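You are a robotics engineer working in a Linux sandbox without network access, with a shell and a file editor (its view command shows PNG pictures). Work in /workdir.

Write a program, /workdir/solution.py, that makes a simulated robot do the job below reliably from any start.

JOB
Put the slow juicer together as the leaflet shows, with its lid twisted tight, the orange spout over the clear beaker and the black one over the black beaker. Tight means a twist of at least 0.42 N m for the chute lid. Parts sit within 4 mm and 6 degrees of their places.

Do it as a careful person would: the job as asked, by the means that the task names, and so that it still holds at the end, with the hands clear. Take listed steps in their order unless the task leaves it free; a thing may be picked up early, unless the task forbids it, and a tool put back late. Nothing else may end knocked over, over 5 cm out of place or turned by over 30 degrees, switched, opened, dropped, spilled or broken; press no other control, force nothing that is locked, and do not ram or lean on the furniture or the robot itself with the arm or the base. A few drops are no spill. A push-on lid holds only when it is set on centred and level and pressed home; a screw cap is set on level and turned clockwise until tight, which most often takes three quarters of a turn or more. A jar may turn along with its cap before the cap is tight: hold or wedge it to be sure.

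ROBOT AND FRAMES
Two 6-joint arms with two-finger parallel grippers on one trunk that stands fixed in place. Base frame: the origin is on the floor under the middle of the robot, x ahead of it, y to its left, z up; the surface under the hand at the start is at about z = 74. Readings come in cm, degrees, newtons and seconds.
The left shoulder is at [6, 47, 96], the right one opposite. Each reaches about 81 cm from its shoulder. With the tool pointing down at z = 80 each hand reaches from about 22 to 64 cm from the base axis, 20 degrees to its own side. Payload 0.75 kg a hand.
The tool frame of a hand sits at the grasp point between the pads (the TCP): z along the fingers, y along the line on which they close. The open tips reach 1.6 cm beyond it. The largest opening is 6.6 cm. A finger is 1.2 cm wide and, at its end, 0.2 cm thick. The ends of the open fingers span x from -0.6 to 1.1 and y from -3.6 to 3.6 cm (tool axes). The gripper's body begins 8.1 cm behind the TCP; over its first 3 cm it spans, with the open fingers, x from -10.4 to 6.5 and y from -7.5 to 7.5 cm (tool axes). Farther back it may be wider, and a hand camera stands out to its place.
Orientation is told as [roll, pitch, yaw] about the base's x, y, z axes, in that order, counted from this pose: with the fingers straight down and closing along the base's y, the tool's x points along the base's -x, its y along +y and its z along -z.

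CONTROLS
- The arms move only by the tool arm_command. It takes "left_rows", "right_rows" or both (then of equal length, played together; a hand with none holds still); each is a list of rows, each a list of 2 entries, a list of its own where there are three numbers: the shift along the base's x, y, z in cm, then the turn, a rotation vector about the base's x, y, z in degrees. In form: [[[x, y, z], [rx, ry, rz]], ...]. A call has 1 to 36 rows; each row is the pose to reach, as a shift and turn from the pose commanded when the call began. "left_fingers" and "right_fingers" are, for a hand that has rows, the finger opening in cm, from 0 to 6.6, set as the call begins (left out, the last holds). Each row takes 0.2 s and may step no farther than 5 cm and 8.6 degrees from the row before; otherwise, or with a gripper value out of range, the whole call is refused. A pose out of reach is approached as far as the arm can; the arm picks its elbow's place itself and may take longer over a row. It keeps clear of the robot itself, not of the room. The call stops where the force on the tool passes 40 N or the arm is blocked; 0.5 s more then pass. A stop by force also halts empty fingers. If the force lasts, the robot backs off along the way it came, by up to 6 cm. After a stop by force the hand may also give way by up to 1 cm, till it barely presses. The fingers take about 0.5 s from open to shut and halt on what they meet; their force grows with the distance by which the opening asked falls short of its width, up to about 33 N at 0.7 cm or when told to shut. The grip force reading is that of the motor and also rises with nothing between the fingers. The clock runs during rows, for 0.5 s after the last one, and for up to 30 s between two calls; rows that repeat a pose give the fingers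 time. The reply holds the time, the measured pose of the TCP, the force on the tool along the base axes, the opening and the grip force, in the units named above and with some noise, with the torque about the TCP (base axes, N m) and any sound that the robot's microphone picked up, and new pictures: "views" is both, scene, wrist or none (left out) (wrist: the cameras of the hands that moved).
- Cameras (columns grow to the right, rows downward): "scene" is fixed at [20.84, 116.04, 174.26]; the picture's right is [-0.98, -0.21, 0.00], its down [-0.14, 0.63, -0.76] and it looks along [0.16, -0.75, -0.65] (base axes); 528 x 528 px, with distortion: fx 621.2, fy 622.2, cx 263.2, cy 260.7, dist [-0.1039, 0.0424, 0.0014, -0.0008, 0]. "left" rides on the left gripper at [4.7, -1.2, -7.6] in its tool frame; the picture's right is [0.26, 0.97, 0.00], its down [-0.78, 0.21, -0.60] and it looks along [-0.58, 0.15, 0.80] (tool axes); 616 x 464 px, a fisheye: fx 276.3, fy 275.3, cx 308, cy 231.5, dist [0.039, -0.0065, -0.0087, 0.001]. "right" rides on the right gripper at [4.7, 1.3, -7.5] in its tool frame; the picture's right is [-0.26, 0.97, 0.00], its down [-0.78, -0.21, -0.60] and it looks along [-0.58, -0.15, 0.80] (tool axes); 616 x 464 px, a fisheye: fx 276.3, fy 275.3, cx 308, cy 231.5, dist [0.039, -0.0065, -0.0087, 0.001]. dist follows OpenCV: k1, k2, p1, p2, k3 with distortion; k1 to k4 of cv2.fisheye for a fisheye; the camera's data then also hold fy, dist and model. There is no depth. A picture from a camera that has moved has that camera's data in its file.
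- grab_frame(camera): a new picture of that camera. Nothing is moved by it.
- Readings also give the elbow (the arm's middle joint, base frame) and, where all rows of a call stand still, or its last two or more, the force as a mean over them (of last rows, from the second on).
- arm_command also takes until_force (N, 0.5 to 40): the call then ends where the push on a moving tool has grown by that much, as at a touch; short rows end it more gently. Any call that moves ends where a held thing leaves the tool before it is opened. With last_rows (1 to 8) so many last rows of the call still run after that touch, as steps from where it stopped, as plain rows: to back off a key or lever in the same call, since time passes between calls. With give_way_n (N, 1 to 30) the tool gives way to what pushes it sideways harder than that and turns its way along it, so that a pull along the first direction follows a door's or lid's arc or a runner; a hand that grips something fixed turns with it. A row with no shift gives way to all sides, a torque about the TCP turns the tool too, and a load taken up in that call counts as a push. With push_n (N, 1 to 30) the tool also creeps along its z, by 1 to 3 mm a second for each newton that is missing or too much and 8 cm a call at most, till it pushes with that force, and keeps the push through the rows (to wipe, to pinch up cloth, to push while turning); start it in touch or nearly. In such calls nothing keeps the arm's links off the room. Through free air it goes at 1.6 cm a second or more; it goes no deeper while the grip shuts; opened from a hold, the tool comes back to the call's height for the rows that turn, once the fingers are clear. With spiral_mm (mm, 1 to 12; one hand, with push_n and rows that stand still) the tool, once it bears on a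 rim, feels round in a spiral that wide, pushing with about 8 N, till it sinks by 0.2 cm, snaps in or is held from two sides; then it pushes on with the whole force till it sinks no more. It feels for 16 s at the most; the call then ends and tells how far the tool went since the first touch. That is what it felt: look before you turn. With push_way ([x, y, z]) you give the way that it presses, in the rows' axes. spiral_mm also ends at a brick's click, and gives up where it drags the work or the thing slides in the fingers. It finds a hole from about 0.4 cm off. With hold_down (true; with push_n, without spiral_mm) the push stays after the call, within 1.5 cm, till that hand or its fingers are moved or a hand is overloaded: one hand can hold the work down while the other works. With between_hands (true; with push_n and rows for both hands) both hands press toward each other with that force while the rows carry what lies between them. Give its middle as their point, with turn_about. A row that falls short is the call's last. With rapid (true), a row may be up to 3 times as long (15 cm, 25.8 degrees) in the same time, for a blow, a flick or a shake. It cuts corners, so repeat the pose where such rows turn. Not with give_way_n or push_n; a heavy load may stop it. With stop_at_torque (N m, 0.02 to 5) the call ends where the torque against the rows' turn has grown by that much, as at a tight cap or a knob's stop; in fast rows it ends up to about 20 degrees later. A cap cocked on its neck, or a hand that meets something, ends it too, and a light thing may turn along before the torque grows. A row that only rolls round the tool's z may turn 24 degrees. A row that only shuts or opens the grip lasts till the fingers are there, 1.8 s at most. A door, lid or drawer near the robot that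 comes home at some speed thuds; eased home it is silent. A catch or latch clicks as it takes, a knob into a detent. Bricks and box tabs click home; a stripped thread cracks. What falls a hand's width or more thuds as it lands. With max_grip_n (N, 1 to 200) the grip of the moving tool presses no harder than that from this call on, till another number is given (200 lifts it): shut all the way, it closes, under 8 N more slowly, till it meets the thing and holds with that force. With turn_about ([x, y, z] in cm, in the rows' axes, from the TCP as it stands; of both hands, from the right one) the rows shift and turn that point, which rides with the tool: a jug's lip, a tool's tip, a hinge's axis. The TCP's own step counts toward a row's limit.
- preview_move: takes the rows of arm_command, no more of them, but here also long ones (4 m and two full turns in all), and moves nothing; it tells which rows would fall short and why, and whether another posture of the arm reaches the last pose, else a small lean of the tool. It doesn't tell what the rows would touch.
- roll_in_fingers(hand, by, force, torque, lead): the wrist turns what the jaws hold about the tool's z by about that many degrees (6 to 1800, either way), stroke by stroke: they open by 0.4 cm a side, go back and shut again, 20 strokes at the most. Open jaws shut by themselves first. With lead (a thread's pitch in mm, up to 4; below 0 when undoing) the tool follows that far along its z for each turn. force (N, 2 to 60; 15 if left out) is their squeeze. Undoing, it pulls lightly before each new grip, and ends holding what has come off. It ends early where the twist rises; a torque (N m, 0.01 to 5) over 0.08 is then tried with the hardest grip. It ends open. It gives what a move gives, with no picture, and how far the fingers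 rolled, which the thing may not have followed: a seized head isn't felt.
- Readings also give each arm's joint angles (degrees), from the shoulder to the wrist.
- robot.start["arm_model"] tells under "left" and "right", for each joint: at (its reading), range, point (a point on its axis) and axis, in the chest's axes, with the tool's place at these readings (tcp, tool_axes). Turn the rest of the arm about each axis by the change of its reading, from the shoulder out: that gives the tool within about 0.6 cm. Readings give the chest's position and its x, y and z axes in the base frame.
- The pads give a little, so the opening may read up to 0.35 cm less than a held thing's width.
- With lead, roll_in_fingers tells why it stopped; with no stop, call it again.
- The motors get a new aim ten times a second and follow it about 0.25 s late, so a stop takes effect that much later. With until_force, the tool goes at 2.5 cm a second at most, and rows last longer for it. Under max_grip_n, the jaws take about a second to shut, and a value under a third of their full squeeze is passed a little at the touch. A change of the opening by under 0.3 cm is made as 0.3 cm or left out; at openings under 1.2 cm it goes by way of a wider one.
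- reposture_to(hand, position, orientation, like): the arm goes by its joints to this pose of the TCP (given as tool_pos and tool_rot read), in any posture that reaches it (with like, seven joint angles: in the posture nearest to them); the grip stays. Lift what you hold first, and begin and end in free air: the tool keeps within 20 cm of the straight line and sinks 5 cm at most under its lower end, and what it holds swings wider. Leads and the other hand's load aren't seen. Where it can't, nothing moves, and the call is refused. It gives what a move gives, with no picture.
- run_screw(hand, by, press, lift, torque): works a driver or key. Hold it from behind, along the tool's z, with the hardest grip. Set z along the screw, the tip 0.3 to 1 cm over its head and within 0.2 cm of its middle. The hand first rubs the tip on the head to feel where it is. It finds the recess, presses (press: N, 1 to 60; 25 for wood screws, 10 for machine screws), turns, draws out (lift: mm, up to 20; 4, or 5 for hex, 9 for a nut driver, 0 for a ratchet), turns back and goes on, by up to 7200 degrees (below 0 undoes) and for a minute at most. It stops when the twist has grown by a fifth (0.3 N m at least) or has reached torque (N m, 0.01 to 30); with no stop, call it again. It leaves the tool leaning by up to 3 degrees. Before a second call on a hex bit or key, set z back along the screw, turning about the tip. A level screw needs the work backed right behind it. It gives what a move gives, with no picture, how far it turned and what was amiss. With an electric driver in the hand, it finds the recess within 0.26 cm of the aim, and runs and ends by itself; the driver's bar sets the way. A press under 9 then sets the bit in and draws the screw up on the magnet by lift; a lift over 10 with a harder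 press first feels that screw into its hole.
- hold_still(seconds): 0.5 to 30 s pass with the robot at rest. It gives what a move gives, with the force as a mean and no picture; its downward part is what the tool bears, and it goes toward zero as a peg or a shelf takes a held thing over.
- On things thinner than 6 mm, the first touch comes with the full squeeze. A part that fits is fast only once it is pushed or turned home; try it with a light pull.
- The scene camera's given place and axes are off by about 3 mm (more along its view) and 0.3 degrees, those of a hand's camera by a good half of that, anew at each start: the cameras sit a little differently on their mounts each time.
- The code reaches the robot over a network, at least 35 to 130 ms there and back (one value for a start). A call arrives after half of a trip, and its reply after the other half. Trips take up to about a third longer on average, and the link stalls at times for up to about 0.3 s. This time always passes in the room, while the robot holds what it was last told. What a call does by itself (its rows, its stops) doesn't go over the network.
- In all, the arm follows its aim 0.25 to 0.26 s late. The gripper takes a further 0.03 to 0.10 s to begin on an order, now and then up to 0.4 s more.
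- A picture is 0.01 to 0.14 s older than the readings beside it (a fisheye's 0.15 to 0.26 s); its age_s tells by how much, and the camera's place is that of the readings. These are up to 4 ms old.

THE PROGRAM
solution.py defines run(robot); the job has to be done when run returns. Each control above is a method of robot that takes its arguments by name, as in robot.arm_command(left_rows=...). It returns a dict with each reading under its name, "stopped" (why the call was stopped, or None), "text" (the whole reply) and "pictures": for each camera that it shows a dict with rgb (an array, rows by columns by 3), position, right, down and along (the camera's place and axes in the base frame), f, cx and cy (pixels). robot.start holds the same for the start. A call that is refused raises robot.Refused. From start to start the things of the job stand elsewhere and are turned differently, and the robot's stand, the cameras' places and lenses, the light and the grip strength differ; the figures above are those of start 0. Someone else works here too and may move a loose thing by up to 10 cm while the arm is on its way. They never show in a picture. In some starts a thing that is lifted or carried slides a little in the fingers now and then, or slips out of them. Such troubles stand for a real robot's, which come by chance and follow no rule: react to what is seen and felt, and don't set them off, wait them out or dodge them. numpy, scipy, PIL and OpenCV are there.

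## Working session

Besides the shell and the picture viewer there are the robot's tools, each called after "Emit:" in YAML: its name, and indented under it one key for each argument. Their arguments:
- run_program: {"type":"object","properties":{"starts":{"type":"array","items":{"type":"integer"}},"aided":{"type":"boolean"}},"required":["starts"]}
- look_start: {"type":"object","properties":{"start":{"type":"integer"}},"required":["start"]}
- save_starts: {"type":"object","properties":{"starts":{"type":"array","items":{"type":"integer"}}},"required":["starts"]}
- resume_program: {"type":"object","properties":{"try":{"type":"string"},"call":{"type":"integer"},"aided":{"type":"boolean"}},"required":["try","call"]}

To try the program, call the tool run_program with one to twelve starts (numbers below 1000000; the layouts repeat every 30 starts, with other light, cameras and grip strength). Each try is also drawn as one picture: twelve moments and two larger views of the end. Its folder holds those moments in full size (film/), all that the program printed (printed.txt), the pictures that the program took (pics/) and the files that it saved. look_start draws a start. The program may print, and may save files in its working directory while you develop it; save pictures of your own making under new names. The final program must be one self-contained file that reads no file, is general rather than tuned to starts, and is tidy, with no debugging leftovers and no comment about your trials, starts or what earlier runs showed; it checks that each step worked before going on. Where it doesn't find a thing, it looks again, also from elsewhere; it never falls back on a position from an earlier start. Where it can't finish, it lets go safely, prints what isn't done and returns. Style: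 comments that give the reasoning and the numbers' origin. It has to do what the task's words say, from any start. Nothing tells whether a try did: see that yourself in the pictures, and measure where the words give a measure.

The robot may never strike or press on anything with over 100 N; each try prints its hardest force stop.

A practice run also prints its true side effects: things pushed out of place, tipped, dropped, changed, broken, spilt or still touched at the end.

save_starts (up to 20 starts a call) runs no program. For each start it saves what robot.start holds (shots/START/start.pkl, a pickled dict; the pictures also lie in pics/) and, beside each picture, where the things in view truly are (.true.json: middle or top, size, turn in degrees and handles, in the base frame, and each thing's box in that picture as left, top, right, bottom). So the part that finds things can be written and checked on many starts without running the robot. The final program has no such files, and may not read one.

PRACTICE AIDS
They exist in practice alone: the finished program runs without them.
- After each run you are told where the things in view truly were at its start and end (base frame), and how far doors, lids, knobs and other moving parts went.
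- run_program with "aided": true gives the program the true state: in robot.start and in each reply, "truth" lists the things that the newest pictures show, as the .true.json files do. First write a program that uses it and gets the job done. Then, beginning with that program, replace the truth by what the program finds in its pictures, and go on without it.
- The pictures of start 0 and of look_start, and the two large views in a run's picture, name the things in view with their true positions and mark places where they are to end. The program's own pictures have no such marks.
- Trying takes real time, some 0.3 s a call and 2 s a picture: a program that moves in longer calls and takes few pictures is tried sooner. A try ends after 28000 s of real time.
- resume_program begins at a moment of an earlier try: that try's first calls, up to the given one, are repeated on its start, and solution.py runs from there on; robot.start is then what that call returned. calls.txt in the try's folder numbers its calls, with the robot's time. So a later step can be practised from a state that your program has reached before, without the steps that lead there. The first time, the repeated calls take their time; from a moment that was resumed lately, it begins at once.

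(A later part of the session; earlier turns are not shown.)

```bash
cd /workdir && cat src/c_shapes.py src/d_view.py
```

```text
# ---------------------------------------------------------------- the parts' shapes

SPACING = 0.4  # between the points at which an edge is looked for
UNSEEN, OTHER, TOP, DARK, PALE, RED, ORANGE = range(7)  # colours; TOP is the table's


def circle(radius, height, count, first=0, last=360, middle=(0, 0)):
    a = np.radians(first + (last - first) * (np.arange(count) + 0.5) / count)
    return np.c_[middle[0] + radius * np.cos(a), middle[1] + radius * np.sin(a),
                 np.full(count, height)]


def ring(radius, height, first=0, last=360, faces=None):
    """A round edge. A row of an edge holds a point, its tangent and the normals of the two
    faces that meet there; if those are given (by their rise), it only counts as an outline."""
    count = int(np.radians(last - first) * max(radius / SPACING, 4))
    normals = [circle(np.cos(a), np.sin(a), count, first, last) * (faces is not None)
               for a in np.radians(faces or (0, 0))]
    return np.hstack([circle(radius, height, count, first, last),
                      circle(1, 0, count, first + 90, last + 90), *normals])


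def line(begin, end, faces=(np.zeros(3), np.zeros(3))):
    way = np.subtract(end, begin, dtype=float)
    count = int(np.linalg.norm(way) / SPACING) + 1
    points = begin + way * ((np.arange(count) + 0.5) / count)[:, None]
    return np.c_[points, np.tile(np.r_[unit(way), faces[0], faces[1]], (count, 1))]


def prism(corners, low, high):
    """Edges of an upright prism, its corners given anticlockwise."""
    corners = np.c_[corners, np.zeros(len(corners))]
    after = np.roll(corners, -1, axis=0)
    sides = unit(np.cross(after - corners, UP))
    edges = []
    for a, b, side, before in zip(corners, after, sides, np.roll(sides, 1, axis=0)):
        edges += [line(a + low * UP, b + low * UP, (side, -UP)),
                  line(a + high * UP, b + high * UP, (side, UP)),
                  line(a + low * UP, a + high * UP, (side, before))]
    return np.vstack(edges)


def block(first, last, half, low, high, inner):
    """Edges of a box along x, less those of the end (0 or 1) by which it is fixed."""
    edges = prism([(first, -half), (last, -half), (last, half), (first, half)], low, high)
    return edges[abs(edges[:, 0] - (first, last)[inner]) > 0.01]


def helix(turns, heights, radii):
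    """Points and tangents of a right-handed helix from the x axis on, its radius by height."""
    shares = np.linspace(0, 1, 48 * turns)
    z = heights[0] + shares * (heights[-1] - heights[0])
    a, r = 2 * np.pi * turns * shares, np.interp(z, heights, radii)
    points = np.c_[r * np.cos(a), r * np.sin(a), z]
    return np.c_[points, unit(np.gradient(points, axis=0))]


class Shape:
    """A part in its own frame, whose origin is the middle of its underside.

    walls: lines of (radius, height) that, turned about the axis, hide what lies behind them
    edges: the edges that show well
    flanks: (radius, height, radius, height) of the walls whose outline shows well
    mark: a colour and points that have it, by which it is told from the other parts
    keys: more such marks, that tell how it is turned
    bulk: (x, radius, height) of upright cylinders that enclose it, if one is too coarse
    bead: the middle line of a round bead on it, and that bead's radius
    """

    def __init__(self, walls, edges, flanks, mark, keys=(), bulk=None, bead=None):
        self.walls = np.array([[*a, *b] for wall in walls for a, b in zip(wall, wall[1:])])
        self.edges = np.vstack(edges)
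        self.flanks, self.mark, self.keys, self.bead = flanks, mark, keys, bead
        self.round = not keys and not bead
        self.radius = self.walls[:, [0, 2]].max()
        self.height = self.walls[:, [1, 3]].max()
        self.reach = np.hypot(self.edges[:, 0], self.edges[:, 1]).max()
        self.bulk = bulk or [(0, self.reach, self.height)]
        self.skin = np.vstack([circle(r, z, 14, middle=(x, 0))
                               for x, r, top in self.bulk for z in (0, top)])

    def outline(self, eye):
        """Points and tangents of the edges that may show from a place."""
        way = eye - self.edges[:, :3]
        facing = (way * self.edges[:, 6:9]).sum(1) * (way * self.edges[:, 9:]).sum(1)
        edges = [self.edges[facing <= 0]]
        for r1, z1, r2, z2 in self.flanks:
            grazing = (r1 + (r2 - r1) * (eye[2] - z1) / (z2 - z1)) / np.hypot(eye[0], eye[1])
            for side in (-1, 1) if abs(grazing) < 0.95 else ():
                out = toward(heading(eye) + side * np.degrees(np.arccos(grazing)))
                edges.append(line(r1 * out + z1 * UP, r2 * out + z2 * UP))
        edges = [edge[:, :6] for edge in edges]
        if self.bead:
            middle, radius = self.bead
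            out = radius * unit(np.cross(middle[:, 3:], eye - middle[:, :3]))
            edges += [middle + np.c_[side * out, 0 * out] for side in (-1, 1)]
        return np.hsplit(np.vstack(edges), 2)

    def hides(self, eye, points):
        """Which lines of sight pass through a wall (each a cone, or flat)."""
        r1, z1, r2, z2 = self.walls.T[:, :, None]
        length = np.linalg.norm(eye - points, axis=1)
        (x, y, z), (dx, dy, dz) = points.T, (eye - points).T / length
        slope = (r2 - r1) / np.where(z2 == z1, 1e-5, z2 - z1)
        r, dr = r1 + slope * (z - z1), slope * dz
        a = dx * dx + dy * dy - dr * dr + 1e-12
        b = x * dx + y * dy - r * dr
        root = np.sqrt(np.maximum(b * b - a * (x * x + y * y - r * r), 0))
        hidden = np.zeros(len(points), bool)
        for t in ((root - b) / a, (-root - b) / a):
            share = (z + t * dz - z1) / np.where(z2 == z1, 1e-5, z2 - z1)
            hidden |= ((root > 0.01) & (t > 0.15) & (t < length)
                       & (share > 0) & (share < 1)).any(0)
        if self.bead:
            to = self.bead[0][:, None, :3] - points
            t = (to * np.c_[dx, dy, dz]).sum(2)
            hidden |= ((t > 0.5) & ((to**2).sum(2) - t**2 < (0.95 * self.bead[1]) ** 2)).any(0)
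        return hidden


def beaker(colour):
    return Shape([[(0, 0), (2.95, 0), (2.95, 6.6), (2.66, 6.6), (2.66, 0.3)]],
                 [ring(2.95, 0), ring(2.95, 6.6)], [(2.95, 0, 2.95, 6.6)],
                 (colour, np.r_[circle(2.2, 0.6, 10), circle(2.2, 6.0, 10)]))


def auger():
    """A domed body with a knob, and three turns of a round flight whose ends are cut off."""
    body = [(2.36, 0), (2.42, 3.0), (2.18, 4.2), (1.74, 5.1), (1.37, 5.8), (0.75, 6.1)]
    flanks = [(*a, *b) for a, b in zip(body, body[1:])]
    rises = [np.degrees(np.arctan2(r1 - r2, z2 - z1)) for r1, z1, r2, z2 in flanks]
    flight = helix(3, [0.36, 3.0, 4.2, 5.06], [2.41, 2.55, 2.2, 1.82])
    ends = [np.c_[circle(0.33, 0, 12)[:, [0, 2, 1]] + point, circle(1, 0, 12, 90, 450)[:, [0, 2, 1]],
                  np.zeros((12, 6))] for point in flight[[0, -1], :3]]
    return Shape([[(0, 0), *body, (0.75, 7.7), (0, 7.7)]],
                 [ring(*body[0], faces=(-90, 0)), ring(*body[-1]), ring(0.75, 7.7), *ends]
                 + [ring(*body[k + 1], faces=rises[k:k + 2]) for k in range(4)],
                 flanks + [(*body[-1], 0.75, 7.7)],
                 (ORANGE, np.r_[circle(1.9, 0.7, 10), circle(1.9, 3.5, 10), circle(0.3, 7, 3)]),
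                 bulk=[(0, 2.9, 5.5), (0, 0.8, 7.7)], bead=(flight, 0.33))


TRAY = np.vstack([circle(3.0, 0, 6, a - 9, a + 99, (x * 10.5, y * 3.25))[:, :2]
                  for a, x, y in ((0, 1, 1), (90, -1, 1), (180, -1, -1), (270, 1, -1))])
SEAT = 9.14  # from the base's axis to the middle of a beaker's seat
DECK = 9.5  # height of the base's top

# The sizes were measured on the parts. The base's x axis points to the juice beaker's seat,
# and the chamber's along its orange spout.
SHAPES = {
    "base": Shape(
        [[(5.63, 1.0), (5.63, DECK), (0.68, DECK), (0.68, 13.1), (0.4, 13.5)]],
        [prism(TRAY, 0, 1.05), ring(5.63, 1.05), ring(5.63, DECK, -22, 22),
         ring(5.63, DECK, 158, 202), ring(5.63, 10.25, 30, 150), ring(5.63, 10.25, 210, 330),
         ring(5.63, DECK, 30, 150), ring(5.63, DECK, 210, 330)],
        [(5.63, 1.05, 5.63, DECK), (0.68, 10.8, 0.68, 13.0)],
        (RED, np.r_[circle(4.2, DECK, 12), circle(2.5, DECK, 6)]),
        [(DARK, circle(3.0, 1.0, 12, middle=(x, 0))) for x in (-SEAT, SEAT)],
        [(0, 5.7, 10.3), (0, 0.7, 13.5), (-8, 6.8, 1.4), (0, 6.8, 1.4), (8, 6.8, 1.4)]),
    "pulp beaker": beaker(DARK),
    "juice beaker": beaker(PALE),
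    "seal": Shape(
        [[(0.8, 0), (1.55, 0), (1.55, 1.0), (0.8, 1.0), (0.8, 0)]],
        [ring(1.55, 0), ring(1.55, 1.0), ring(0.8, 1.0)], [(1.55, 0, 1.55, 1.0)],
        (ORANGE, circle(1.2, 0.8, 12))),
    "chamber": Shape(
        [[(1.66, 0), (5.05, 0), (5.05, 7.5), (4.76, 7.5), (4.76, 0.3), (1.66, 0.3)]],
        [ring(5.05, 0), ring(5.05, 7.5), ring(4.76, 7.5), ring(1.66, 0.3),
         block(5.0, 6.6, 1.65, 0, 1.5, inner=0), block(6.6, 8.8, 0.9, 0, 1.5, inner=0),
         block(-8.8, -5.0, 1.2, 0, 2.4, inner=1)],
        [(5.05, 0, 5.05, 7.5)],
        (PALE, np.r_[circle(4.3, 0.4, 14), circle(3.0, 0.4, 10)]),
        [(ORANGE, line((5.5, 0, 1), (8.4, 0, 1))), (DARK, line((-8.4, 0, 1.5), (-5.5, 0, 1.5)))],
        [(0, 5.05, 7.5), (5.6, 1.9, 1.5), (7.8, 1.3, 1.5), (-7.3, 1.9, 2.4)]),
    "cage": Shape(
        [[(4.03, 0), (4.39, 0), (4.39, 0.65), (4.03, 0.65), (4.03, 0)],
         [(4.15, 5.54), (4.55, 5.54), (4.55, 6.4), (4.15, 6.4), (4.15, 5.54)]],
        [ring(r, z) for r in (4.03, 4.39) for z in (0, 0.65)]
        + [ring(r, z) for r in (4.15, 4.55) for z in (5.54, 6.4)], [],
        (PALE, np.r_[circle(4.2, 0.4, 12), circle(4.35, 6.1, 20)])),
    "strainer": Shape(
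        [[(1.66, 0), (3.29, 0), (3.8, 5.9), (4.05, 5.9), (4.05, 6.8), (3.73, 6.8),
          (3.1, 0.32), (1.66, 0.32)]],
        [ring(3.29, 0), ring(4.05, 5.9), ring(4.05, 6.8), ring(3.73, 6.8), ring(1.66, 0.32)],
        [(3.29, 0, 3.8, 5.9), (4.05, 5.9, 4.05, 6.8)],
        (DARK, circle(3.6, 6.3, 20))),
    "auger": auger(),
    "lid": Shape(
        [[(2.13, 0.9), (5.55, 0), (5.55, 1.23), (2.4, 1.23), (2.4, 6.6), (2.13, 6.6),
          (2.13, 0.9)]],
        [ring(5.55, 0), ring(5.55, 1.23), ring(2.4, 1.23), ring(2.4, 6.6), ring(2.13, 6.6)],
        [(5.55, 0, 5.55, 1.23), (2.4, 1.23, 2.4, 6.6)],
        (PALE, np.r_[circle(4.8, 1.23, 16), circle(3.5, 1.23, 10)]),
        bulk=[(0, 5.55, 1.3), (0, 2.4, 6.6)]),
    "funnel": Shape(
        [[(2.5, 0), (2.85, 0), (2.85, 1.4), (4.65, 3.2), (4.65, 3.4), (4.36, 3.4),
          (2.59, 1.59), (2.15, 1.59), (2.5, 0)]],
        [ring(2.85, 0), ring(4.65, 3.4), ring(2.15, 1.59)],
        [(2.85, 0, 2.85, 1.4), (2.85, 1.4, 4.65, 3.2)],
        (RED, circle(3.9, 3.0, 20))),
    "pusher": Shape(
        [[(0, 0), (1.95, 0), (1.95, 4.9), (2.35, 4.9), (2.35, 5.3), (1.1, 5.3), (1.1, 6.9),
          (1.38, 6.9), (1.38, 7.8), (0, 7.8)]],
        [ring(1.95, 0), ring(2.35, 4.9), ring(2.35, 5.3), ring(1.38, 7.8)],
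        [(1.95, 0, 1.95, 4.9), (1.1, 5.3, 1.1, 6.9), (1.38, 6.9, 1.38, 7.8)],
        (DARK, np.r_[circle(1.4, 0.6, 8), circle(1.7, 5.1, 8), circle(0.7, 7.3, 4)])),
}

# A finger, section by section from its tip (tool axes): z, x from, x to, how far its inner
# side lies behind the pad, and its thickness.
FINGER = np.array([[1.7, -0.1, 0.8, 0, 0.15], [-3.3, -2.0, 1.75, 0.25, 2.0],
                   [-4.4, -2.5, 2.6, 0.3, 2.3], [-5.5, -2.7, 2.8, 0.35, 2.4],
                   [-8.0, -2.2, 2.2, 0.6, 2.5]])


def finger_sections(opening, side, levels):
    """The four corners of one finger's sections at these levels of the tool's z."""
    low, high, inset, thick = (np.interp(-levels, -FINGER[:, 0], c) for c in FINGER.T[1:])
    inner = opening / 2 + inset
    return np.stack([np.c_[x, side * y, levels] for x in (low, high)
                     for y in (inner, inner + thick)], axis=1)


# ---------------------------------------------------------------- pictures

BINS = 8  # edges are told apart by their direction, in steps of 180 / BINS degrees


def camera_pose(picture):
    u, _, vt = np.linalg.svd(np.array([picture["right"], picture["down"], picture["along"]]).T)
    return pose(picture["position"], u @ vt)


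class View:
    """A picture of a hand's camera: its edges and colours, less what the fingers hide."""

    def __init__(self, picture, arm):
        self.arm = arm
        self.focus = np.array([picture["f"], picture["fy"]])
        self.middle = np.array([picture["cx"], picture["cy"]])
        self.bend = np.r_[picture["dist"][3::-1], 1]
        self.rgb = cv2.GaussianBlur(np.asarray(picture["rgb"], np.float32), (0, 0), 0.8)
        self.size = np.array(self.rgb.shape[1::-1])
        self.free = self.find_free()
        self.gaps = self.find_edges()
        self.colours = self.find_colours()

    def project(self, points):
        """Pixels of points in the camera's frame, by OpenCV's fisheye model."""
        off = np.hypot(points[..., 0], points[..., 1]) + 1e-9
        angle = np.minimum(np.arctan2(off, points[..., 2]), 1.5)
        scale = angle * np.polyval(self.bend, angle * angle) / off
        return points[..., :2] * scale[..., None] * self.focus + self.middle

    def at(self, image, pixels, *layer):
        """An image's values at pixels; outside, those of its rim, which counts as hidden."""
        index = np.clip(pixels + 0.5, 0, self.size - 1).astype(int)
        return image[(*layer, index[..., 1], index[..., 0])]

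    def find_free(self):
        free = np.zeros(self.rgb.shape[:2], np.uint8)
        cv2.circle(free, self.middle.astype(int).tolist(), int(self.size[0] / 2), 1, -1)
        free[[0, -1]] = free[:, [0, -1]] = 0
        for side in (-1, 1):
            sections = finger_sections(self.arm.width, side, np.linspace(1.7, -8, 20))
            corners = self.project(apply(inverse(self.arm.mount), sections)).astype(np.int32)
            for pair in zip(corners, corners[1:]):
                cv2.fillConvexPoly(free, cv2.convexHull(np.vstack(pair)), 0)
        # The camera sits up to 2 mm off its given place, some 6 px at the fingers.
        return cv2.erode(free, cv2.getStructuringElement(cv2.MORPH_ELLIPSE, (15, 15))) > 0

    def find_edges(self):
        """For each direction, every pixel's distance to the nearest edge that runs so."""
        dx, dy = (cv2.Sobel(self.rgb, cv2.CV_32F, *d, scale=1 / 8) for d in ((1, 0), (0, 1)))
        xx, yy, xy = (dx * dx).sum(2), (dy * dy).sum(2), (dx * dy).sum(2)
        angle = 0.5 * np.arctan2(2 * xy, xx - yy)
        # Contrast is taken relative to brightness, so that edges in the shade count too.
        strength = np.sqrt(xx + yy) * 250 / (self.rgb.mean(2) + 120)
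        self.faint = max(3.5, 3.5 * np.percentile(strength[self.free], 35))
        gx, gy = ((20 * strength * f(angle)).astype(np.int16) for f in (np.cos, np.sin))
        edge = (cv2.Canny(gx, gy, 20 * self.faint, 32 * self.faint, L2gradient=True) > 0)
        edge &= self.free
        step = angle * BINS / np.pi
        return np.array([cv2.distanceTransform(
            (~edge | (abs((step - k + BINS / 2) % BINS - BINS / 2) > 1)).astype(np.uint8),
            cv2.DIST_L2, 3) for k in range(BINS)])

    def offsets(self, pixels, normals, reach):
        """How far along each normal the nearest edge lies, to a fraction of a pixel."""
        steps = np.arange(-reach - 1.5, reach + 1.6, 0.5)
        across = pixels[:, None] + steps[:, None] * normals[:, None]
        along = normals[:, None, ::-1] * [1, -1]
        strip = np.mean([cv2.remap(self.rgb, (across + k * along).astype(np.float32), None,
                                   cv2.INTER_LINEAR) for k in (-1.5, 0, 1.5)], axis=0)
        slope = np.linalg.norm(strip[:, 4:] - strip[:, :-4], axis=2) / 2
        before, here, after = slope[:, :-2], slope[:, 1:-1], slope[:, 2:]
        contrast = here * 250 / (strip[:, 3:-3].mean(2) + 120) / self.faint
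        peak = (here >= before) & (here > after) & (contrast > 0.8)
        worth = peak * np.minimum(contrast, 4) * np.exp(-(steps[3:-3] / reach) ** 2)
        best = np.arange(len(pixels)), worth.argmax(1)
        fine = (before - after)[best] / np.minimum((before + after - 2 * here)[best], -1e-6)
        return np.where(peak.any(1), steps[3:-3][best[1]] + fine / 4, np.inf)

    def find_colours(self):
        """Names each pixel's colour. Cast and brightness differ from camera to camera and
        across a picture, so all is taken relative to the yellow of the table near by."""
        small = self.rgb[::4, ::4]
        red, green, blue = np.moveaxis(small, 2, 0)
        yellow = (self.free[::4, ::4] & (np.minimum(red, green) > 1.12 * blue)
                  & (green > 0.75 * red)) * (green / 255) ** 4
        sums = cv2.GaussianBlur(np.dstack([small, np.ones_like(red)]) * yellow[..., None],
                                (0, 0), 10)
        sums += 0.02 * sums.mean((0, 1)) + 1e-6 * np.float32([190, 180, 120, 1])
        top = cv2.resize(sums[..., :3] / sums[..., 3:], self.size)
        red, green, blue = np.moveaxis((self.rgb + 10) / (top + 10), 2, 0)
        warm, cold = np.log(red / green), np.log(blue / green)
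        # The bounds lie between the values that the parts show in all kinds of light.
        return np.select(
            [~self.free, warm > 0.68, (warm > 0.22) & (cold < -0.15), warm > 0.22,
             green < 0.44, cold > 0.07, cold > -0.3],
            [UNSEEN, RED, ORANGE, OTHER, DARK, PALE, TOP], OTHER)

    def in_sight(self, shape, place, others):
        """The edges of a part that neither the fingers nor others hide, and their share."""
        eye = inverse(place)[:3, 3]
        points, tangents = shape.outline(eye)
        own = ~shape.hides(eye, points)
        seen = apply(place, points[own])
        keep = self.at(self.free, self.project(seen))
        for other, other_place in others:
            back = inverse(other_place)
            keep[keep] = ~other.hides(back[:3, 3], apply(back, seen[keep]))
        return points[own][keep], tangents[own][keep], keep.mean()

    def share_of(self, colour, points):
        """The share of points (camera frame) that have a colour, and the share that show."""
        found = self.at(self.colours, self.project(points))
        shown = (found != UNSEEN).mean(-1)
        return (found == colour).mean(-1) / np.maximum(shown, 0.3), shown


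class Match:
    """A part's edges fitted to a picture, from a guess of its pose in the camera's frame.

    step: from the guess to the fitted pose; weight: the inverse of its covariance;
    share: how many of the edges that should show were found; count: how many should.
    """

    def __init__(self, view, shape, guess, spread, others=()):
        self.view, self.shape, self.guess, self.others = view, shape, guess, others
        self.prior = np.linalg.inv(spread)
        self.step, self.weight = np.zeros(6), np.zeros((6, 6))
        self.share = self.sharp = self.count = self.shown = 0
        if self.search(np.linalg.cholesky(spread)):
            self.refine()
        self.pose = guess @ nudge(self.step)

    def sample(self):
        """Pixels and normals of the edges in sight, and how the pixels move with the step."""
        place = self.guess @ nudge(self.step)
        points, tangents, self.shown = self.view.in_sight(self.shape, place, self.others)
        pixels, self.count = self.view.project(apply(place, points)), len(points)
        way = unit(self.view.project(apply(place, points + 0.01 * tangents)) - pixels)
        moves = [self.view.project(apply(self.guess @ nudge(self.step + small), points)) - pixels
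                 for small in 0.01 * np.eye(6)]
        return pixels, way[:, ::-1] * [1, -1], np.stack(moves, axis=2) / 0.01

    def search(self, root):
        """Tries many poses, then more around the best, each round finer than the last."""
        dice = np.random.default_rng(0)
        kept = np.zeros((1, 6))
        for scale in (1.3, 0.6, 0.3, 0.15, 0.07):
            pixels, normals, moves = self.sample()
            if self.count < 12:
                return False
            few = slice(None, None, self.count // 120 + 1)
            pixels, normals, moves = pixels[few], normals[few], moves[few]
            bins = np.round(np.arctan2(normals[:, 1], normals[:, 0]) * BINS / np.pi).astype(int)
            slack = np.sqrt(((np.einsum("ni,nij->nj", normals, moves) @ root) ** 2).sum(1).mean())
            slack = np.clip(0.35 * scale * slack, 1.2, 8)
            tries = np.r_[kept, kept[dice.integers(len(kept), size=700)]
                          + scale * dice.standard_normal((700, 6)) @ root.T]
            moved = pixels + ((tries - self.step) @ moves.reshape(-1, 6).T).reshape(
                len(tries), -1, 2)
            gaps = self.view.at(self.view.gaps, moved, bins % BINS)
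            # A full match is worth about as much as a step of ten standard deviations.
            worth = (50 * (1 / (1 + (gaps / slack) ** 2)).mean(1)
                     - 0.5 * ((tries @ self.prior) * tries).sum(1))
            kept = tries[np.argsort(-worth)[:int(6 + 20 * scale)]]
            self.step = kept[0]
        return True

    def refine(self):
        """Gauss-Newton steps on the edges' distances; those far off count for little."""
        for reach in (4, 3, 2.5, 2):
            pixels, normals, moves = self.sample()
            if self.count < 12:
                self.share = 0
                return
            offsets = self.view.offsets(pixels, normals, reach)
            self.share = np.mean(abs(offsets) < 1.5)
            bins = np.round(np.arctan2(normals[:, 1], normals[:, 0]) * BINS / np.pi).astype(int)
            self.sharp = np.mean(self.view.at(self.view.gaps, pixels, bins % BINS) < 1.6)
            found = np.isfinite(offsets)
            rows, offsets = np.einsum("ni,nij->nj", normals, moves)[found], offsets[found]
            # Neighbouring points err alike, so each is given a standard deviation of 1.5 px.
            weighted = rows.T / (1 + (2.5 * offsets / reach) ** 2) / 1.5**2
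            self.weight = weighted @ rows
            self.pull = weighted @ offsets + self.weight @ self.step
            self.step = np.linalg.solve(self.weight + self.prior, self.pull)

    def holds(self):
        """A true fit finds two thirds of its edges or more; clutter gives about half."""
        return self.quality() > 0.625

    def quality(self):
        enough = self.count >= 80 or (self.count >= 25 and self.shown > 0.3)
        return enough * (self.share + self.sharp) / 2

    def likeness(self):
        """How much this looks like the part standing free: edges, colour, table all round."""
        view, (colour, points) = self.view, self.shape.mark
        if self.shown < 0.7 or self.count < 20:
            return 0.0
        inside = view.share_of(colour, apply(self.pose, points))[0]
        pixels = view.project(apply(self.pose, self.shape.edges[:, :3]))
        ways = circle(1, 0, 40)[:, :2]
        around = view.at(view.colours, pixels[(pixels @ ways.T).argmax(0)] + 4 * ways)
        around = (around == TOP).sum() / max((around != UNSEEN).sum(), 28)
        return self.share * np.sqrt(self.sharp * inside * around)
```

```bash
cd /workdir && cat src/e_world.py
```

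```text
# ---------------------------------------------------------------- where things are

TABLE = 74.0
GRID = np.dstack(np.broadcast_arrays(*np.mgrid[16:90:0.6, -70:82:0.6], TABLE))
FLAT = np.array([0, 0, 0.03, 0.2, 0.2, 0])  # how truly a part stands on the table


class Thing:
    """A part. Its pose is kept relative to its holder: an arm, the base, or None (the room)."""

    def __init__(self, name, slot):
        self.name, self.shape, self.slot = name, SHAPES[name], slot
        self.holder = self.local = None


class World:
    """A Kalman filter over the parts' poses and the arms' errors.

    The hands truly lie degrees away from where they are read, nearly as if each joint had a
    fixed offset. Every fitted part tells of these offsets, and of its camera's mounting.
    """

    def __init__(self, arms):
        self.arms = arms
        slots = (slice(k, k + 6) for k in itertools.count(0, 6))
        self.joints = {arm: next(slots) for arm in arms}
        self.mounts = {arm: next(slots) for arm in arms}
        self.things = {name: Thing(name, next(slots)) for name in SHAPES}
        self.mean = np.zeros(next(slots).start)
        self.cover = np.zeros((len(self.mean),) * 2)
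        self.last = {arm: arm.q for arm in arms}
        self.bare = np.zeros(GRID.shape[:2], bool)
        for arm in arms:
            self.loosen(self.joints[arm], [1.2, 1.0, 1.2, 3.0, 2.5, 2.5])
            self.loosen(self.mounts[arm], [0.12, 0.12, 0.15, 0.2, 0.2, 0.2])

    def loosen(self, slot, deviations, pivot=(0, 0, 0)):
        """Adds doubt; that of a thing's turn is about a pivot in its own frame."""
        root = np.diag(np.array(deviations, float))
        root[:3, 3:] = np.radians(np.cross(pivot, root[3:, 3:])).T
        self.cover[slot, slot] += root @ root.T

    def pivot(self, thing):
        """The point about which a thing would turn: between the pads, or else its middle."""
        if thing.holder in self.arms:
            return apply(inverse(self.frame(thing)) @ self.frame(thing.holder), UP)
        return UP * thing.shape.height / 2

    def put(self, thing, place, deviations, holder=None):
        """Forgets where a thing was and takes it to be at this pose."""
        thing.holder = holder
        thing.local = inverse(self.frame(holder)) @ place
        self.mean[thing.slot] = self.cover[thing.slot] = self.cover[:, thing.slot] = 0
        self.loosen(thing.slot, deviations, self.pivot(thing))

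    def forget(self, thing):
        thing.holder = thing.local = None

    def frame(self, what, mean=None):
        """The true pose of a thing or of an arm's tool."""
        mean = self.mean if mean is None else mean
        if what is None:
            return np.eye(4)
        if what in self.joints:
            return what.forward(what.q + mean[self.joints[what]])
        return self.frame(what.holder, mean) @ what.local @ nudge(mean[what.slot])

    def camera(self, arm, mean=None):
        mean = self.mean if mean is None else mean
        return self.frame(arm, mean) @ arm.mount @ nudge(mean[self.mounts[arm]])

    def joints_for(self, arm, tool):
        """The readings at which the tool truly has this pose, or None."""
        q = arm.backward(tool)
        return None if q is None else q - self.mean[self.joints[arm]]

    def known(self):
        return [thing for thing in self.things.values() if thing.local is not None]

    def drift(self, arm):
        """The offsets change a little with the posture: some 0.3 degrees over a long move."""
        travel = np.abs(arm.q - self.last[arm]).max()
        self.loosen(self.joints[arm], np.full(6, 0.02 + 0.03 * np.sqrt(travel)))
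        self.last[arm] = arm.q

    def expect(self, arm, thing):
        """A thing's pose before a camera, and how it changes with the filter's state."""
        def seen(mean):
            return inverse(self.camera(arm, mean)) @ self.frame(thing, mean)

        guess = seen(self.mean)
        slots, link = [self.mounts[arm], self.joints[arm]], thing
        while isinstance(link, Thing):
            slots, link = slots + [link.slot], link.holder
        change = np.zeros((6, len(self.mean)))
        for k in np.r_[tuple(slots)]:
            mean = self.mean.copy()
            mean[k] += 0.01
            change[:, k] = step_of(inverse(guess) @ seen(mean)) / 0.01
        return guess, change

    def in_the_way(self, arm, thing, guess):
        """The other things that may hide some of it, with their poses before the camera."""
        def bearing(shape, place):
            middle = apply(place, UP * shape.height / 2)
            size = np.hypot(shape.reach, shape.height / 2) / np.linalg.norm(middle)
            return unit(middle), np.arcsin(min(size, 1))

        back, others = inverse(self.camera(arm)), []
        way, size = bearing(thing.shape, guess)
        for other in self.known():
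            place = back @ self.frame(other)
            other_way, other_size = bearing(other.shape, place)
            if other is not thing and np.arccos(min(way @ other_way, 1)) < size + other_size:
                others.append((other.shape, place))
        return others

    def match(self, view, thing):
        """Fits a thing where the filter expects it, within its doubt."""
        guess, change = self.expect(view.arm, thing)
        spread = change @ self.cover @ change.T + self.noise(thing, guess)
        if thing.shape.round:
            spread[5] = spread[:, 5] = 0
            spread[5, 5] = 1e-4
        match = Match(view, thing.shape, guess, spread, self.in_the_way(view.arm, thing, guess))
        match.change = change
        return match

    def regain(self, view, thing, first):
        """Fits a thing that may have slid in the fingers or got stuck on its way down, from
        many guesses; the auger's go all round. Keeps the best if it clearly beats the first."""
        if thing.holder is None:
            wide = FLAT + [0.4, 0.4, 0, 0, 0, 6]
        else:
            wide = np.array([0.4, 0.4, 0.7, 8, 8, 8])
        place, pivot = self.frame(thing), pose(self.pivot(thing))
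        before = thing.local, self.mean.copy(), self.cover.copy()
        dice, best = np.random.default_rng(0), (first.quality() + 0.04, None, first)
        for k in range(16):
            step = wide * dice.standard_normal(6) * (k % 2)
            guess = place @ pivot @ nudge(step) @ inverse(pivot)
            if thing.shape.bead:
                guess = guess @ pose(axes=about_z(k // 2 * 45 + k % 2 * 22))
            self.put(thing, guess, np.r_[0.7 * wide[:5], 1.5 * wide[5]], thing.holder)
            fit = self.match(view, thing)
            if fit.holds() and fit.quality() > best[0]:
                best = fit.quality(), (thing.local, self.mean.copy(), self.cover.copy()), fit
        thing.local, self.mean, self.cover = best[1] or before
        return best[2]

    @staticmethod
    def noise(thing, guess):
        """What a fit is off by at best: half a pixel sideways, and in range what half a pixel
        makes of the part's apparent size (the lens has some 276 px to the radian)."""
        eye = inverse(guess)[:3, 3] - UP * thing.shape.height / 2
        pixel = np.linalg.norm(eye) / 276
        noise = np.diag(np.square([0.02 + pixel / 2] * 3 + [0.3 + 25 * pixel / thing.shape.reach] * 3))
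        noise[:3, :3] += np.outer(eye, eye) * (pixel / 2 / thing.shape.reach) ** 2
        return noise

    def learn(self, thing, match):
        """The filter's update, in information form since a fit may leave some ways open."""
        change = match.change
        spread = change @ self.cover @ change.T + self.noise(thing, match.guess)
        gain = self.cover @ change.T @ np.linalg.inv(np.eye(6) + match.weight @ spread)
        self.mean = self.mean + gain @ match.pull
        cover = self.cover - gain @ match.weight @ change @ self.cover
        self.cover = (cover + cover.T) / 2

    def candidates(self, view, thing):
        """The few places on the table at which a thing's colour shows best."""
        back = inverse(self.camera(view.arm))
        colour, points = thing.shape.mark
        around = circle(thing.shape.radius + 1.3, points[:, 2].mean(), 16)
        near = view.share_of(colour, apply(back, GRID[:, :, None] + points[::6]))[0] > 0.3
        inside, shown = view.share_of(colour, apply(back, GRID[near][:, None] + points))
        outside = view.share_of(colour, apply(back, GRID[near][:, None] + around))[0]
        worth = np.zeros(near.shape)
        worth[near] = (inside - 0.8 * outside) * (shown > 0.6)
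        worth = cv2.GaussianBlur(worth, (0, 0), 0.7)
        for other in self.known():
            if other is not thing and other.holder not in self.arms:
                for x, radius, _ in other.shape.bulk:
                    apart = np.linalg.norm(GRID - apply(self.frame(other), (x, 0, 0)), axis=2)
                    worth[apart < radius + thing.shape.radius / 2] = 0
        peaks = (worth == maximum_filter(worth, 7)) & (worth > 0.25)
        return [back @ pose(place) for place in GRID[peaks][np.argsort(-worth[peaks])[:5]]]

    def keyed(self, view, thing, guess):
        """The guess, turned so that the keys' colours agree; the base faces the robot."""
        now = heading((self.camera(view.arm) @ guess)[:, 0])
        turns = np.arange(-160, -19, 5) if thing.name == "base" else np.arange(0, 360, 6)
        worth = np.array([sum(np.prod(view.share_of(
            colour, apply(guess @ pose(axes=about_z(a - now)), key[:, :3])))
            for colour, key in thing.shape.keys) for a in turns])
        best = heading(sum(toward(a) for a in turns[worth > worth.max() - 0.15]))
        return guess @ pose(axes=about_z(best - now))

    def spot(self, view, thing):
        """The best fit of a thing anywhere on the table in this picture, or None."""
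        fits = []
        for guess in self.candidates(view, thing):
            # The colour places it to a cm across the view; the camera's pose may be degrees
            # off, which also makes the range doubtful by some per cent.
            eye = inverse(guess)[:3, 3]
            spread = np.diag([0.7, 0.7, 0.7, 3, 3, 0.01 if thing.shape.round else 7]) ** 2
            spread[:3, :3] += np.outer(eye, eye) * 0.05**2
            for _ in range(2):
                if thing.shape.keys:
                    guess = self.keyed(view, thing, guess)
                fit = Match(view, thing.shape, guess, spread, self.in_the_way(view.arm, thing, guess))
                guess = fit.pose
            fits.append(fit)
        return max(fits, key=Match.likeness, default=None)

    def adopt(self, view, thing, fit):
        """Takes a thing to stand on the table where it was spotted."""
        camera = self.camera(view.arm)
        place = camera @ fit.pose
        ray = place[:3, 3] - camera[:3, 3]
        foot = camera[:3, 3] + ray * (TABLE - camera[2, 3]) / ray[2]
        self.put(thing, pose(foot, about_z(heading(place[:, 0]))), FLAT + [3, 3, 0, 0, 0, 5])
        fit.guess, fit.change = self.expect(view.arm, thing)
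        fit.pull = fit.weight @ step_of(inverse(fit.guess) @ fit.pose)
        self.learn(thing, fit)

    def read(self, view, focus=None):
        """Learns from all known things that show, looks for the others, with most care for one
        of them, and gives the fits that held, by thing."""
        self.drift(view.arm)
        fits, missed = {}, [thing for thing in self.things.values() if thing.local is None]
        for thing in sorted(self.known(), key=lambda t: (t is focus, -t.shape.reach)):
            if thing.holder in self.arms and thing.holder is not view.arm:
                continue
            fit = self.match(view, thing)
            if thing is focus and fit.quality() < (0.68 if thing.holder in self.arms else 0.85):
                fit = self.regain(view, thing, fit)
            if fit.holds():
                self.learn(thing, fit)
                fits[thing] = fit
            elif thing.holder is None and (fit.shown > 0.6 or thing is focus):
                missed.append(thing)
        while missed:
            # The likest first: it then keeps a similar part from being taken for it.
            found = {thing: self.spot(view, thing) for thing in missed}
            found = {t: fit for t, fit in found.items() if fit and fit.likeness() > 0.56}
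            missed = sorted(found, key=lambda thing: found[thing].likeness())
            if missed:
                thing = missed.pop()
                self.adopt(view, thing, found[thing])
                fits[thing] = found[thing]
        self.map_table(view)
        return fits

    def map_table(self, view):
        """Notes where bare table shows."""
        pixels = view.project(apply(inverse(self.camera(view.arm)), GRID))
        self.bare |= view.at(view.colours, pixels) == TOP
```

```bash
cd /workdir && cat src/f_plan.py src/g_hand.py
```

```text
# ---------------------------------------------------------------- grips and free space

class Grip:
    """How a part is held, and where it belongs on the base.

    seat: its place in the base's frame; on: the part that centres it
    depth: how far under its top the fingers reach
    width: its thickness there; gap: the opening with which the fingers come and go
    wall: the radius of the wall that they pinch; without it they take it across
    entry: how far over its seat it first meets the things around it
    drop: how far over its seat it is let go, where the fingers can't follow it down
    turn: the least turn after which it fits its seat again
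    """

    def __init__(self, seat, depth, width, gap, tilts, entry,
                 on="base", wall=0, drop=0, turn=1, force=200):
        self.seat, self.depth, self.width, self.gap = pose(seat), depth, width, gap
        self.tilts, self.entry, self.on, self.wall = tilts, entry, on, wall
        self.drop, self.turn, self.force = drop, turn, force

    def holds(self, shape):
        """The tool's poses on the part, for a hand that comes along the part's x."""
        for tilt in self.tilts:
            # The part of a finger below the top is centred on the line of touch. Its end
            # is 0.9 cm wide, and its lower edge rises 11 degrees less than the tool's axis.
            depth = self.depth if self.wall else 0.7 * self.depth
            behind = min(depth * np.tan(np.radians(tilt + 11)), 9 if self.wall else 2.8)
            ahead = 0.9 * np.cos(np.radians(tilt))
            sag = ((behind + ahead) / 2) ** 2 / (2 * self.wall) if self.wall else 0
            axes = tool_axes(0, tilt)
            for side in (-1, 1) if self.wall else (0,):
                corner = [(behind - ahead) / 2, side * (self.wall - sag / 2),
                          shape.height - self.depth]
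                yield pose(corner - axes @ [0.8, 0, 1.65], axes)


class ConeGrip(Grip):
    """The funnel's wall slopes at 45 degrees, so the fingers close across it at that angle."""

    def holds(self, shape):
        for roll in (-90, 90):
            axes = tool_axes(0, 45) @ about_z(roll)
            rim = np.array([-self.wall, 0, shape.height - 0.1])
            yield pose(rim + axes @ [-0.25, 0, self.depth - 1.65], axes)


STEEP = (10, 20, 30, 38, 45, 51, 56)
# In the leaflet's order. Heights: the tray's seats at 1.0, the chamber's floor 0.3 over the
# deck and its rim 7.5, the lid's chute 5.7 over that rim.
GRIPS = {
    "pulp beaker": Grip((-SEAT, 0, 1.2), 2.6, 5.9, OPEN, STEEP[1:], entry=0.6),
    "juice beaker": Grip((SEAT, 0, 1.2), 2.6, 5.9, OPEN, STEEP[1:], entry=0.6),
    "seal": Grip((0, 0, DECK), 0.8, 3.1, 4.8, STEEP[:5], entry=4.0, force=5),
    "chamber": Grip((0, 0, DECK), 2.0, 0.3, 2.4, STEEP, entry=4.0, wall=4.9, turn=360),
    "cage": Grip((0, 0, DECK + 0.4), 0.95, 0.4, 2.0, STEEP, entry=7.3, on="chamber", wall=4.35,
                 drop=1.9),
    "strainer": Grip((0, 0, DECK + 0.4), 0.95, 0.3, 2.0, STEEP, entry=7.3, wall=3.9, drop=1.4),
    "auger": Grip((0, 0, DECK + 0.95), 1.3, 1.5, 3.4, STEEP, entry=6.7, turn=60),
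    "lid": Grip((0, 0, DECK + 7.0), 4.9, 4.8, OPEN, STEEP, entry=1.2, on="chamber"),
    "funnel": ConeGrip((0, 0, DECK + 11.9), 1.7, 0.3, 2.0, (), entry=1.7, on="lid", wall=4.5),
    "pusher": Grip((0, 0, DECK + 8.6), 1.7, 2.7, 4.4, STEEP, entry=6.8, on="lid"),
}
BACK = 7.0  # the hand looks at a part from this far back along the fingers


def backed(tool, distance):
    return shifted(tool, -distance * tool[:3, 2])


def matched(place, hold, planned, turn):
    """The tool's pose at a hold on a part, turned about the part's axis, by a multiple of a
    turn, as near as it goes to a planned pose."""
    spin = wrap(heading(planned[:, 1]) - heading((place @ hold)[:, 1]))
    return place @ pose(axes=about_z(turn * round(spin / turn))) @ hold


class Space:
    """What one hand, with what it holds, has to keep clear of. All is told in balls (hand)
    and upright cylinders (things)."""

    def __init__(self, world, arm, opening, held=None, absent=(), touch=()):
        """held: a shape and its pose in the tool's frame; touch: things that the finger tips
        and the held part may come to, as they then may to the table."""
        self.world, self.arm = world, arm
        levels = np.array([1.7, 0, -1.6, -3.3, -4.4, -5.5, -7])
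        fingers = np.hstack([finger_sections(opening, side, levels) for side in (-1, 1)])
        near = fingers[:2].reshape(-1, 3)
        if held:
            near = np.r_[near, apply(held[1], held[0].skin)]
        # The gripper's rail, its two cameras and its body, within the given outer measures.
        body = [(x, y, -8.4, 1.4) for x in (-1.3, 1.3) for y in np.linspace(-6.3, 6.3, 7)]
        body += [(5.0, 1.2 * arm.sign, -8.8, 2.0), (-8.0, 0, -11.5, 3.0), (-4.5, 0, -12, 3.0),
                 (0, 0, -13, 4.2), (0, 0, -17, 4.2), (0, 0, -21, 4.2)]
        points = np.r_[near, fingers[2:].reshape(-1, 3)]
        self.balls = np.r_[np.c_[points, np.zeros(len(points))], body]
        self.radii = np.r_[self.balls[:, 3], [4.0] * 4]
        self.near = (np.arange(len(self.radii)) < len(near)) & bool(touch)
        columns = [(*apply(world.frame(thing), (x, 0, top)), radius, thing in touch)
                   for thing in world.known()
                   if thing.holder not in world.arms and thing not in absent
                   for x, radius, top in thing.shape.bulk]
        self.columns = np.array(columns or [(0, 0, 0, 0, 0)])
        self.spared = self.near[:, None] & (self.columns[:, 4] > 0)
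        base = world.things["base"]
        self.base = world.frame(base)[:3, 3] if base.local is not None else np.array([99, 0, 0])

    def clearance(self, q):
        """The least distance at these joint readings; below 0 something would touch."""
        elbow, wrist, axes = self.arm.links(q + self.world.mean[self.world.joints[self.arm]])
        points = np.r_[self.balls[:, :3] @ axes.T + wrist + HAND * axes[:, 2],
                       np.linspace(wrist, elbow, 5)[1:]]
        x, y, z = points.T
        cx, cy, top, radius, _ = self.columns.T
        things = np.maximum(np.hypot(x[:, None] - cx, y[:, None] - cy) - radius, z[:, None] - top)
        # The robot's own platform, and the leaflet, which leans back behind the base.
        platform = np.maximum(x - 18, z - 85)
        leaflet = np.max([0.89 * (self.base[0] + 15 - x) + 0.45 * (z - TABLE), z - TABLE - 27,
                          abs(y - self.base[1] - 23) - 30], axis=0)
        apart = np.min([np.where(self.spared, 99, things).min(1), platform,
                        np.where(self.near, 99, np.minimum(z - TABLE, leaflet))], axis=0)
        return (apart - self.radii).min()

    def cost(self, tools):
        """How awkward it is to pass through these poses; infinite where it can't be done."""
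        postures = [self.world.joints_for(self.arm, tool) for tool in tools]
        room = min(self.arm.room(q) for q in postures)
        if room < 0:
            return np.inf
        clearance = min(self.clearance(q) for q in postures)
        if clearance < 0.3:
            return np.inf
        return (max(0, 3 - room / 5) ** 2 + 2 * max(0, 2.0 - clearance) ** 2
                + (((postures[0][3:] - [0, 65, 0]) / [60, 45, 150]) ** 2).sum())

    def route(self, start, goal):
        """Postures from one to another, a row apart, over whatever is between them."""
        def raised(q, up, back):
            tool = self.arm.forward(q)
            way = unit((tool[:3, 3] - self.arm.shoulder) * [1, 1, 0])
            return self.arm.backward(shifted(tool, up * UP - back * way))

        margin = min(2.5, self.clearance(start) - 0.2, self.clearance(goal) - 0.2)
        high = [self.arm.forward(q)[2, 3] for q in (start, goal)]
        best = (-np.inf, None)
        for over, back in itertools.product((None, 0, 4, 8, 13, 19, 26), (0, 6, -6, 14)):
            ways = [start, goal]
            if over is not None:
                ways[1:1] = [raised(q, max(high) + over - z, back) for q, z in zip(ways, high)]
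            if (over is None and back) or any(self.arm.room(q) < -2 for q in ways[1:-1]):
                continue
            path = self.arm.paced(ways)
            least = min(self.clearance(q) for q in path)
            if least >= margin:
                return path
            best = max(best, (least, path), key=lambda pair: pair[0])
        if best[0] < min(margin, 0.5):
            raise Trouble("no free way for the %s hand" % self.arm.side)
        return best[1]


class Leg:
    """One carry: an arm takes a thing with the tool at `hold` on it and sets it down at a
    `spot` on the table or, without one, on its seat; `taking` and `setting` are the tool's
    planned poses."""

    def __init__(self, cost, arm=None, hold=None, taking=None, setting=None, spot=None):
        self.cost, self.arm, self.hold, self.spot = cost, arm, hold, spot
        self.taking, self.setting = taking, setting


class Planner:
    """Chooses arm, tilt and directions. The hand keeps its tilt from taking a part to setting
    it down, so that the part stays upright; a round part may arrive turned any way."""

    TURNS = [pose(axes=about_z(angle)) for angle in range(0, 360, 10)]

    def __init__(self, world):
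        self.world, self.base = world, world.things["base"]

    def seat(self, thing):
        grip = GRIPS[thing.name]
        base, on = self.world.frame(self.base), self.world.things[grip.on]
        off = apply(inverse(base) @ self.world.frame(on), UP * on.shape.height)
        return base @ shifted(grip.seat, off * [1, 1, 0])

    def space(self, arm, thing, seated):
        """The room for the fingers about a thing; on the stack they work close to the rest."""
        touch = [thing]
        if seated and "beaker" not in thing.name:
            touch += [t for t in self.world.known() if self.base in (t, t.holder)
                      and "beaker" not in t.name]
        return Space(self.world, arm, GRIPS[thing.name].gap, absent=[thing], touch=touch)

    def holds(self, thing):
        return [(arm, hold) for arm in self.world.arms
                for hold in GRIPS[thing.name].holds(thing.shape)]

    def costs(self, thing, holds, place, seated):
        """The cost of each hold at a place, for each turn of the hand about the part's axis."""
        grip = GRIPS[thing.name]
        lift = UP * (grip.entry - grip.drop + 1.5 if seated else 3.0)
        spaces = {arm: self.space(arm, thing, seated) for arm in self.world.arms}
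        costs = np.array([[spaces[arm].cost([tool, backed(tool, BACK), shifted(tool, lift)])
                           for tool in (place @ spin @ hold for spin in self.TURNS)]
                          for arm, hold in holds])
        if seated and thing.shape.bead:  # the auger may have to be turned 30 degrees either way
            costs += np.mean([np.roll(np.minimum(costs, 40), k, 1) for k in range(-3, 4)], 0)
        return costs + [[((150 - lean(hold)) / 25) ** 2] for _, hold in holds]

    def join(self, thing, holds, place, first, goal, second, spot=None):
        """The best leg from a place to a goal, given the costs at both; it may cost infinity."""
        total = first[:, :, None] + second[:, None, :]
        if thing.shape.keys:
            total = np.where(np.eye(len(self.TURNS)), total, np.inf)
        k, i, j = np.unravel_index(total.argmin(), total.shape)
        arm, hold = holds[k]
        return Leg(total[k, i, j], arm, self.TURNS[i] @ hold, place @ self.TURNS[i] @ hold,
                   goal @ self.TURNS[j] @ hold, spot)

    def free_spots(self, thing):
        """Bare places on the table with room for a thing, the roomiest and handiest first."""
        bare = self.world.bare.copy()
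        here = np.linalg.norm(GRID - self.world.frame(thing)[:3, 3], axis=2)
        bare |= here < thing.shape.reach + 1
        room = 0.6 * cv2.distanceTransform(np.pad(bare, 1).astype(np.uint8), cv2.DIST_L2, 5)[1:-1, 1:-1]
        for other in self.world.known():
            for x, radius, _ in other.shape.bulk if other is not thing else ():
                middle = apply(self.world.frame(other), (x, 0, 0))
                room = np.minimum(room, np.linalg.norm((GRID - middle)[..., :2], axis=2) - radius)
        far = np.max([np.linalg.norm(GRID - arm.shoulder, axis=2) for arm in self.world.arms], 0)
        spare = room - thing.shape.reach
        worth = np.where((spare > 1.5) & (GRID[..., 0] > 26), np.minimum(spare, 6) - 0.25 * far, -np.inf)
        while np.isfinite(worth.max()):
            spot = GRID[np.unravel_index(worth.argmax(), worth.shape)]
            worth[np.linalg.norm(GRID - spot, axis=2) < 6] = -np.inf
            yield spot

    def next_leg(self, thing):
        """Straight to its seat if a hand can; else to a place on the table from which one can."""
        place = self.world.frame(thing)
        seat = shifted(self.seat(thing), UP * GRIPS[thing.name].drop)
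        fresh = holds = self.holds(thing)
        last = setting = self.costs(thing, fresh, seat, True)
        if thing.holder in self.world.arms:
            holds = [(thing.holder, inverse(place) @ self.world.frame(thing.holder))]
            taking = np.where(np.arange(len(self.TURNS)), np.inf, 0)[None]
            setting = self.costs(thing, holds, seat, True)
        else:
            taking = self.costs(thing, holds, place, thing.holder is self.base)
        best = self.join(thing, holds, place, taking, seat, setting)
        cost = best.cost - 10  # a second carry is worth avoiding
        for middle in itertools.islice(self.free_spots(thing), 8):
            if cost < 6:
                break
            leaving = self.costs(thing, fresh, pose(middle), False)
            coming = leaving if holds is fresh else self.costs(thing, holds, pose(middle), False)
            for k in range(0, len(self.TURNS), 2) if thing.shape.keys else (0,):
                spot = pose(middle) @ self.TURNS[k]
                first = self.join(thing, holds, place, taking, spot, np.roll(coming, -k, 1), spot)
                second = self.join(thing, fresh, spot, np.roll(leaving, -k, 1), seat, last)
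                if first.cost + second.cost < cost:
                    best, cost = first, first.cost + second.cost
        if not np.isfinite(best.cost):
            raise Trouble("no hand can bring the %s to its place" % thing.name)
        return best

    def stroke(self, lid):
        """A leg that turns the seated lid clockwise, as far as goes well, and by how much."""
        place, holds = pose(self.world.frame(lid)[:3, 3]), self.holds(lid)
        costs = self.costs(lid, holds, place, True)
        arcs = np.array([np.max([np.roll(costs, k, 1) for k in range(n + 1)], 0) - 1.2 * n
                         for n in range(2, 9)])
        n, k, i = np.unravel_index(arcs.argmin(), arcs.shape)
        if not np.isfinite(arcs[n, k, i]):
            raise Trouble("no hand can turn the lid")
        arm, hold = holds[k]
        return Leg(arcs[n, k, i], arm, hold, place @ self.TURNS[i] @ hold), 10 * (n + 2)


# ---------------------------------------------------------------- moving and looking

class Hand:
    """An arm in terms of true poses, as the filter knows them."""

    def __init__(self, arm, world):
        self.arm, self.world = arm, world

    @property
    def tool(self):
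        return self.world.frame(self.arm)

    @property
    def held(self):
        return next((t for t in self.world.known() if t.holder is self.arm), None)

    def in_hand(self):
        return inverse(self.tool) @ self.world.frame(self.held)

    def space(self, **exceptions):
        held = self.held and (self.held.shape, self.in_hand())
        return Space(self.world, self.arm, self.arm.width if held else OPEN, held, **exceptions)

    def posture(self, tool):
        q = self.world.joints_for(self.arm, tool)
        if self.arm.room(q) < -9:
            raise Trouble("the %s hand can't reach there" % self.arm.side)
        return q

    def play(self, path, **options):
        reply = self.arm.follow(path, **options)
        if reply["stopped"]:
            raise Trouble("the %s hand was stopped: %s" % (self.arm.side, reply["stopped"]))

    def travel(self, tool, **options):
        """Goes to a pose through free space."""
        self.play(self.space().route(self.arm.q, self.posture(tool)), **options)

    def line(self, tool, pace=1.5):
        """Postures along a straight line, so many cm apart, the last step shorter."""
        start = self.tool
        step = step_of(inverse(start) @ tool)
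        rows = int(max(np.linalg.norm(step[:3]) / pace, np.linalg.norm(step[3:]) / 4)) + 1
        shares = np.r_[np.arange(1, rows + 1) / (rows + 0.3), 1] if rows > 1 else [1]
        return [self.posture(start @ nudge(share * step)) for share in shares]

    def straight(self, tool, pace=1.5, **options):
        self.play(self.line(tool, pace), **options)

    def miss(self, tool, point):
        """From where a point of the tool is to where it would be at this pose."""
        return apply(tool, point) - apply(self.tool, point)

    def step(self, tool, point, **options):
        self.play([self.arm.short_step(self.posture(tool), point)], lead=0.85, **options)

    def settle(self, tool, within, point=(0, 0, 1)):
        """Friction leaves the hand a mm or three off; small steps take up the rest."""
        for _ in range(5):
            if np.linalg.norm(self.miss(tool, point) * [1, 1, 0.5]) < within:
                break
            self.step(tool, point, touching=True)

    def fingers(self, opening, **options):
        self.arm.follow([self.arm.q], fingers=opening, **options)

    def look(self, focus=None):
        """Whether a thing, or the one in the hand, was seen. A picture is up to 0.26 s old,
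        so the hand first stands still for longer."""
        self.arm.read(self.arm.robot.hold_still(seconds=0.5))
        picture = self.arm.robot.grab_frame(camera=self.arm.side)["pictures"][self.arm.side]
        self.view, focus = View(picture, self.arm), focus or self.held
        if self.held:
            self.world.loosen(self.held.slot, [0.1] * 3 + [1.5] * 3, self.world.pivot(self.held))
        return focus in self.world.read(self.view, focus)

    def sight(self, tool, thing):
        """How well a thing would show from a pose: its edges in sight, the nearer the better."""
        now, self.arm.q = self.arm.q, self.posture(tool)
        place = inverse(self.world.camera(self.arm)) @ self.world.frame(thing)
        others = self.world.in_the_way(self.arm, thing, place)
        self.arm.q = now
        edges = self.view.in_sight(thing.shape, place, others)[0]
        return np.sqrt(len(edges)) / np.linalg.norm(place[:3, 3])

    def vantage(self, tool, thing):
        """The pose near a given one from which a thing shows best, past what the hand holds."""
        ahead, space = unit(tool[:3, 2] * [1, 1, 0]), self.space()
        shifts = [aside * np.cross(UP, ahead) - back * ahead + up * UP for aside, back, up
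                  in itertools.product((-10, -6, -3, 0, 3, 6, 10), (0, 3, 7), (0, 4))]
        worth = [self.sight(shifted(tool, shift), thing) * (1 - 0.025 * np.linalg.norm(shift))
                 if space.cost([shifted(tool, shift)]) < 12 else 0 for shift in shifts]
        return shifted(tool, shifts[np.argmax(worth)]) if max(worth) else tool

    def park(self):
        out = -self.arm.sign
        if np.linalg.norm(self.tool[:3, 3] - [30, out * 50, 108]) > 5:
            self.travel(pose([30, out * 50, 108], tool_axes(0, 0)))
```

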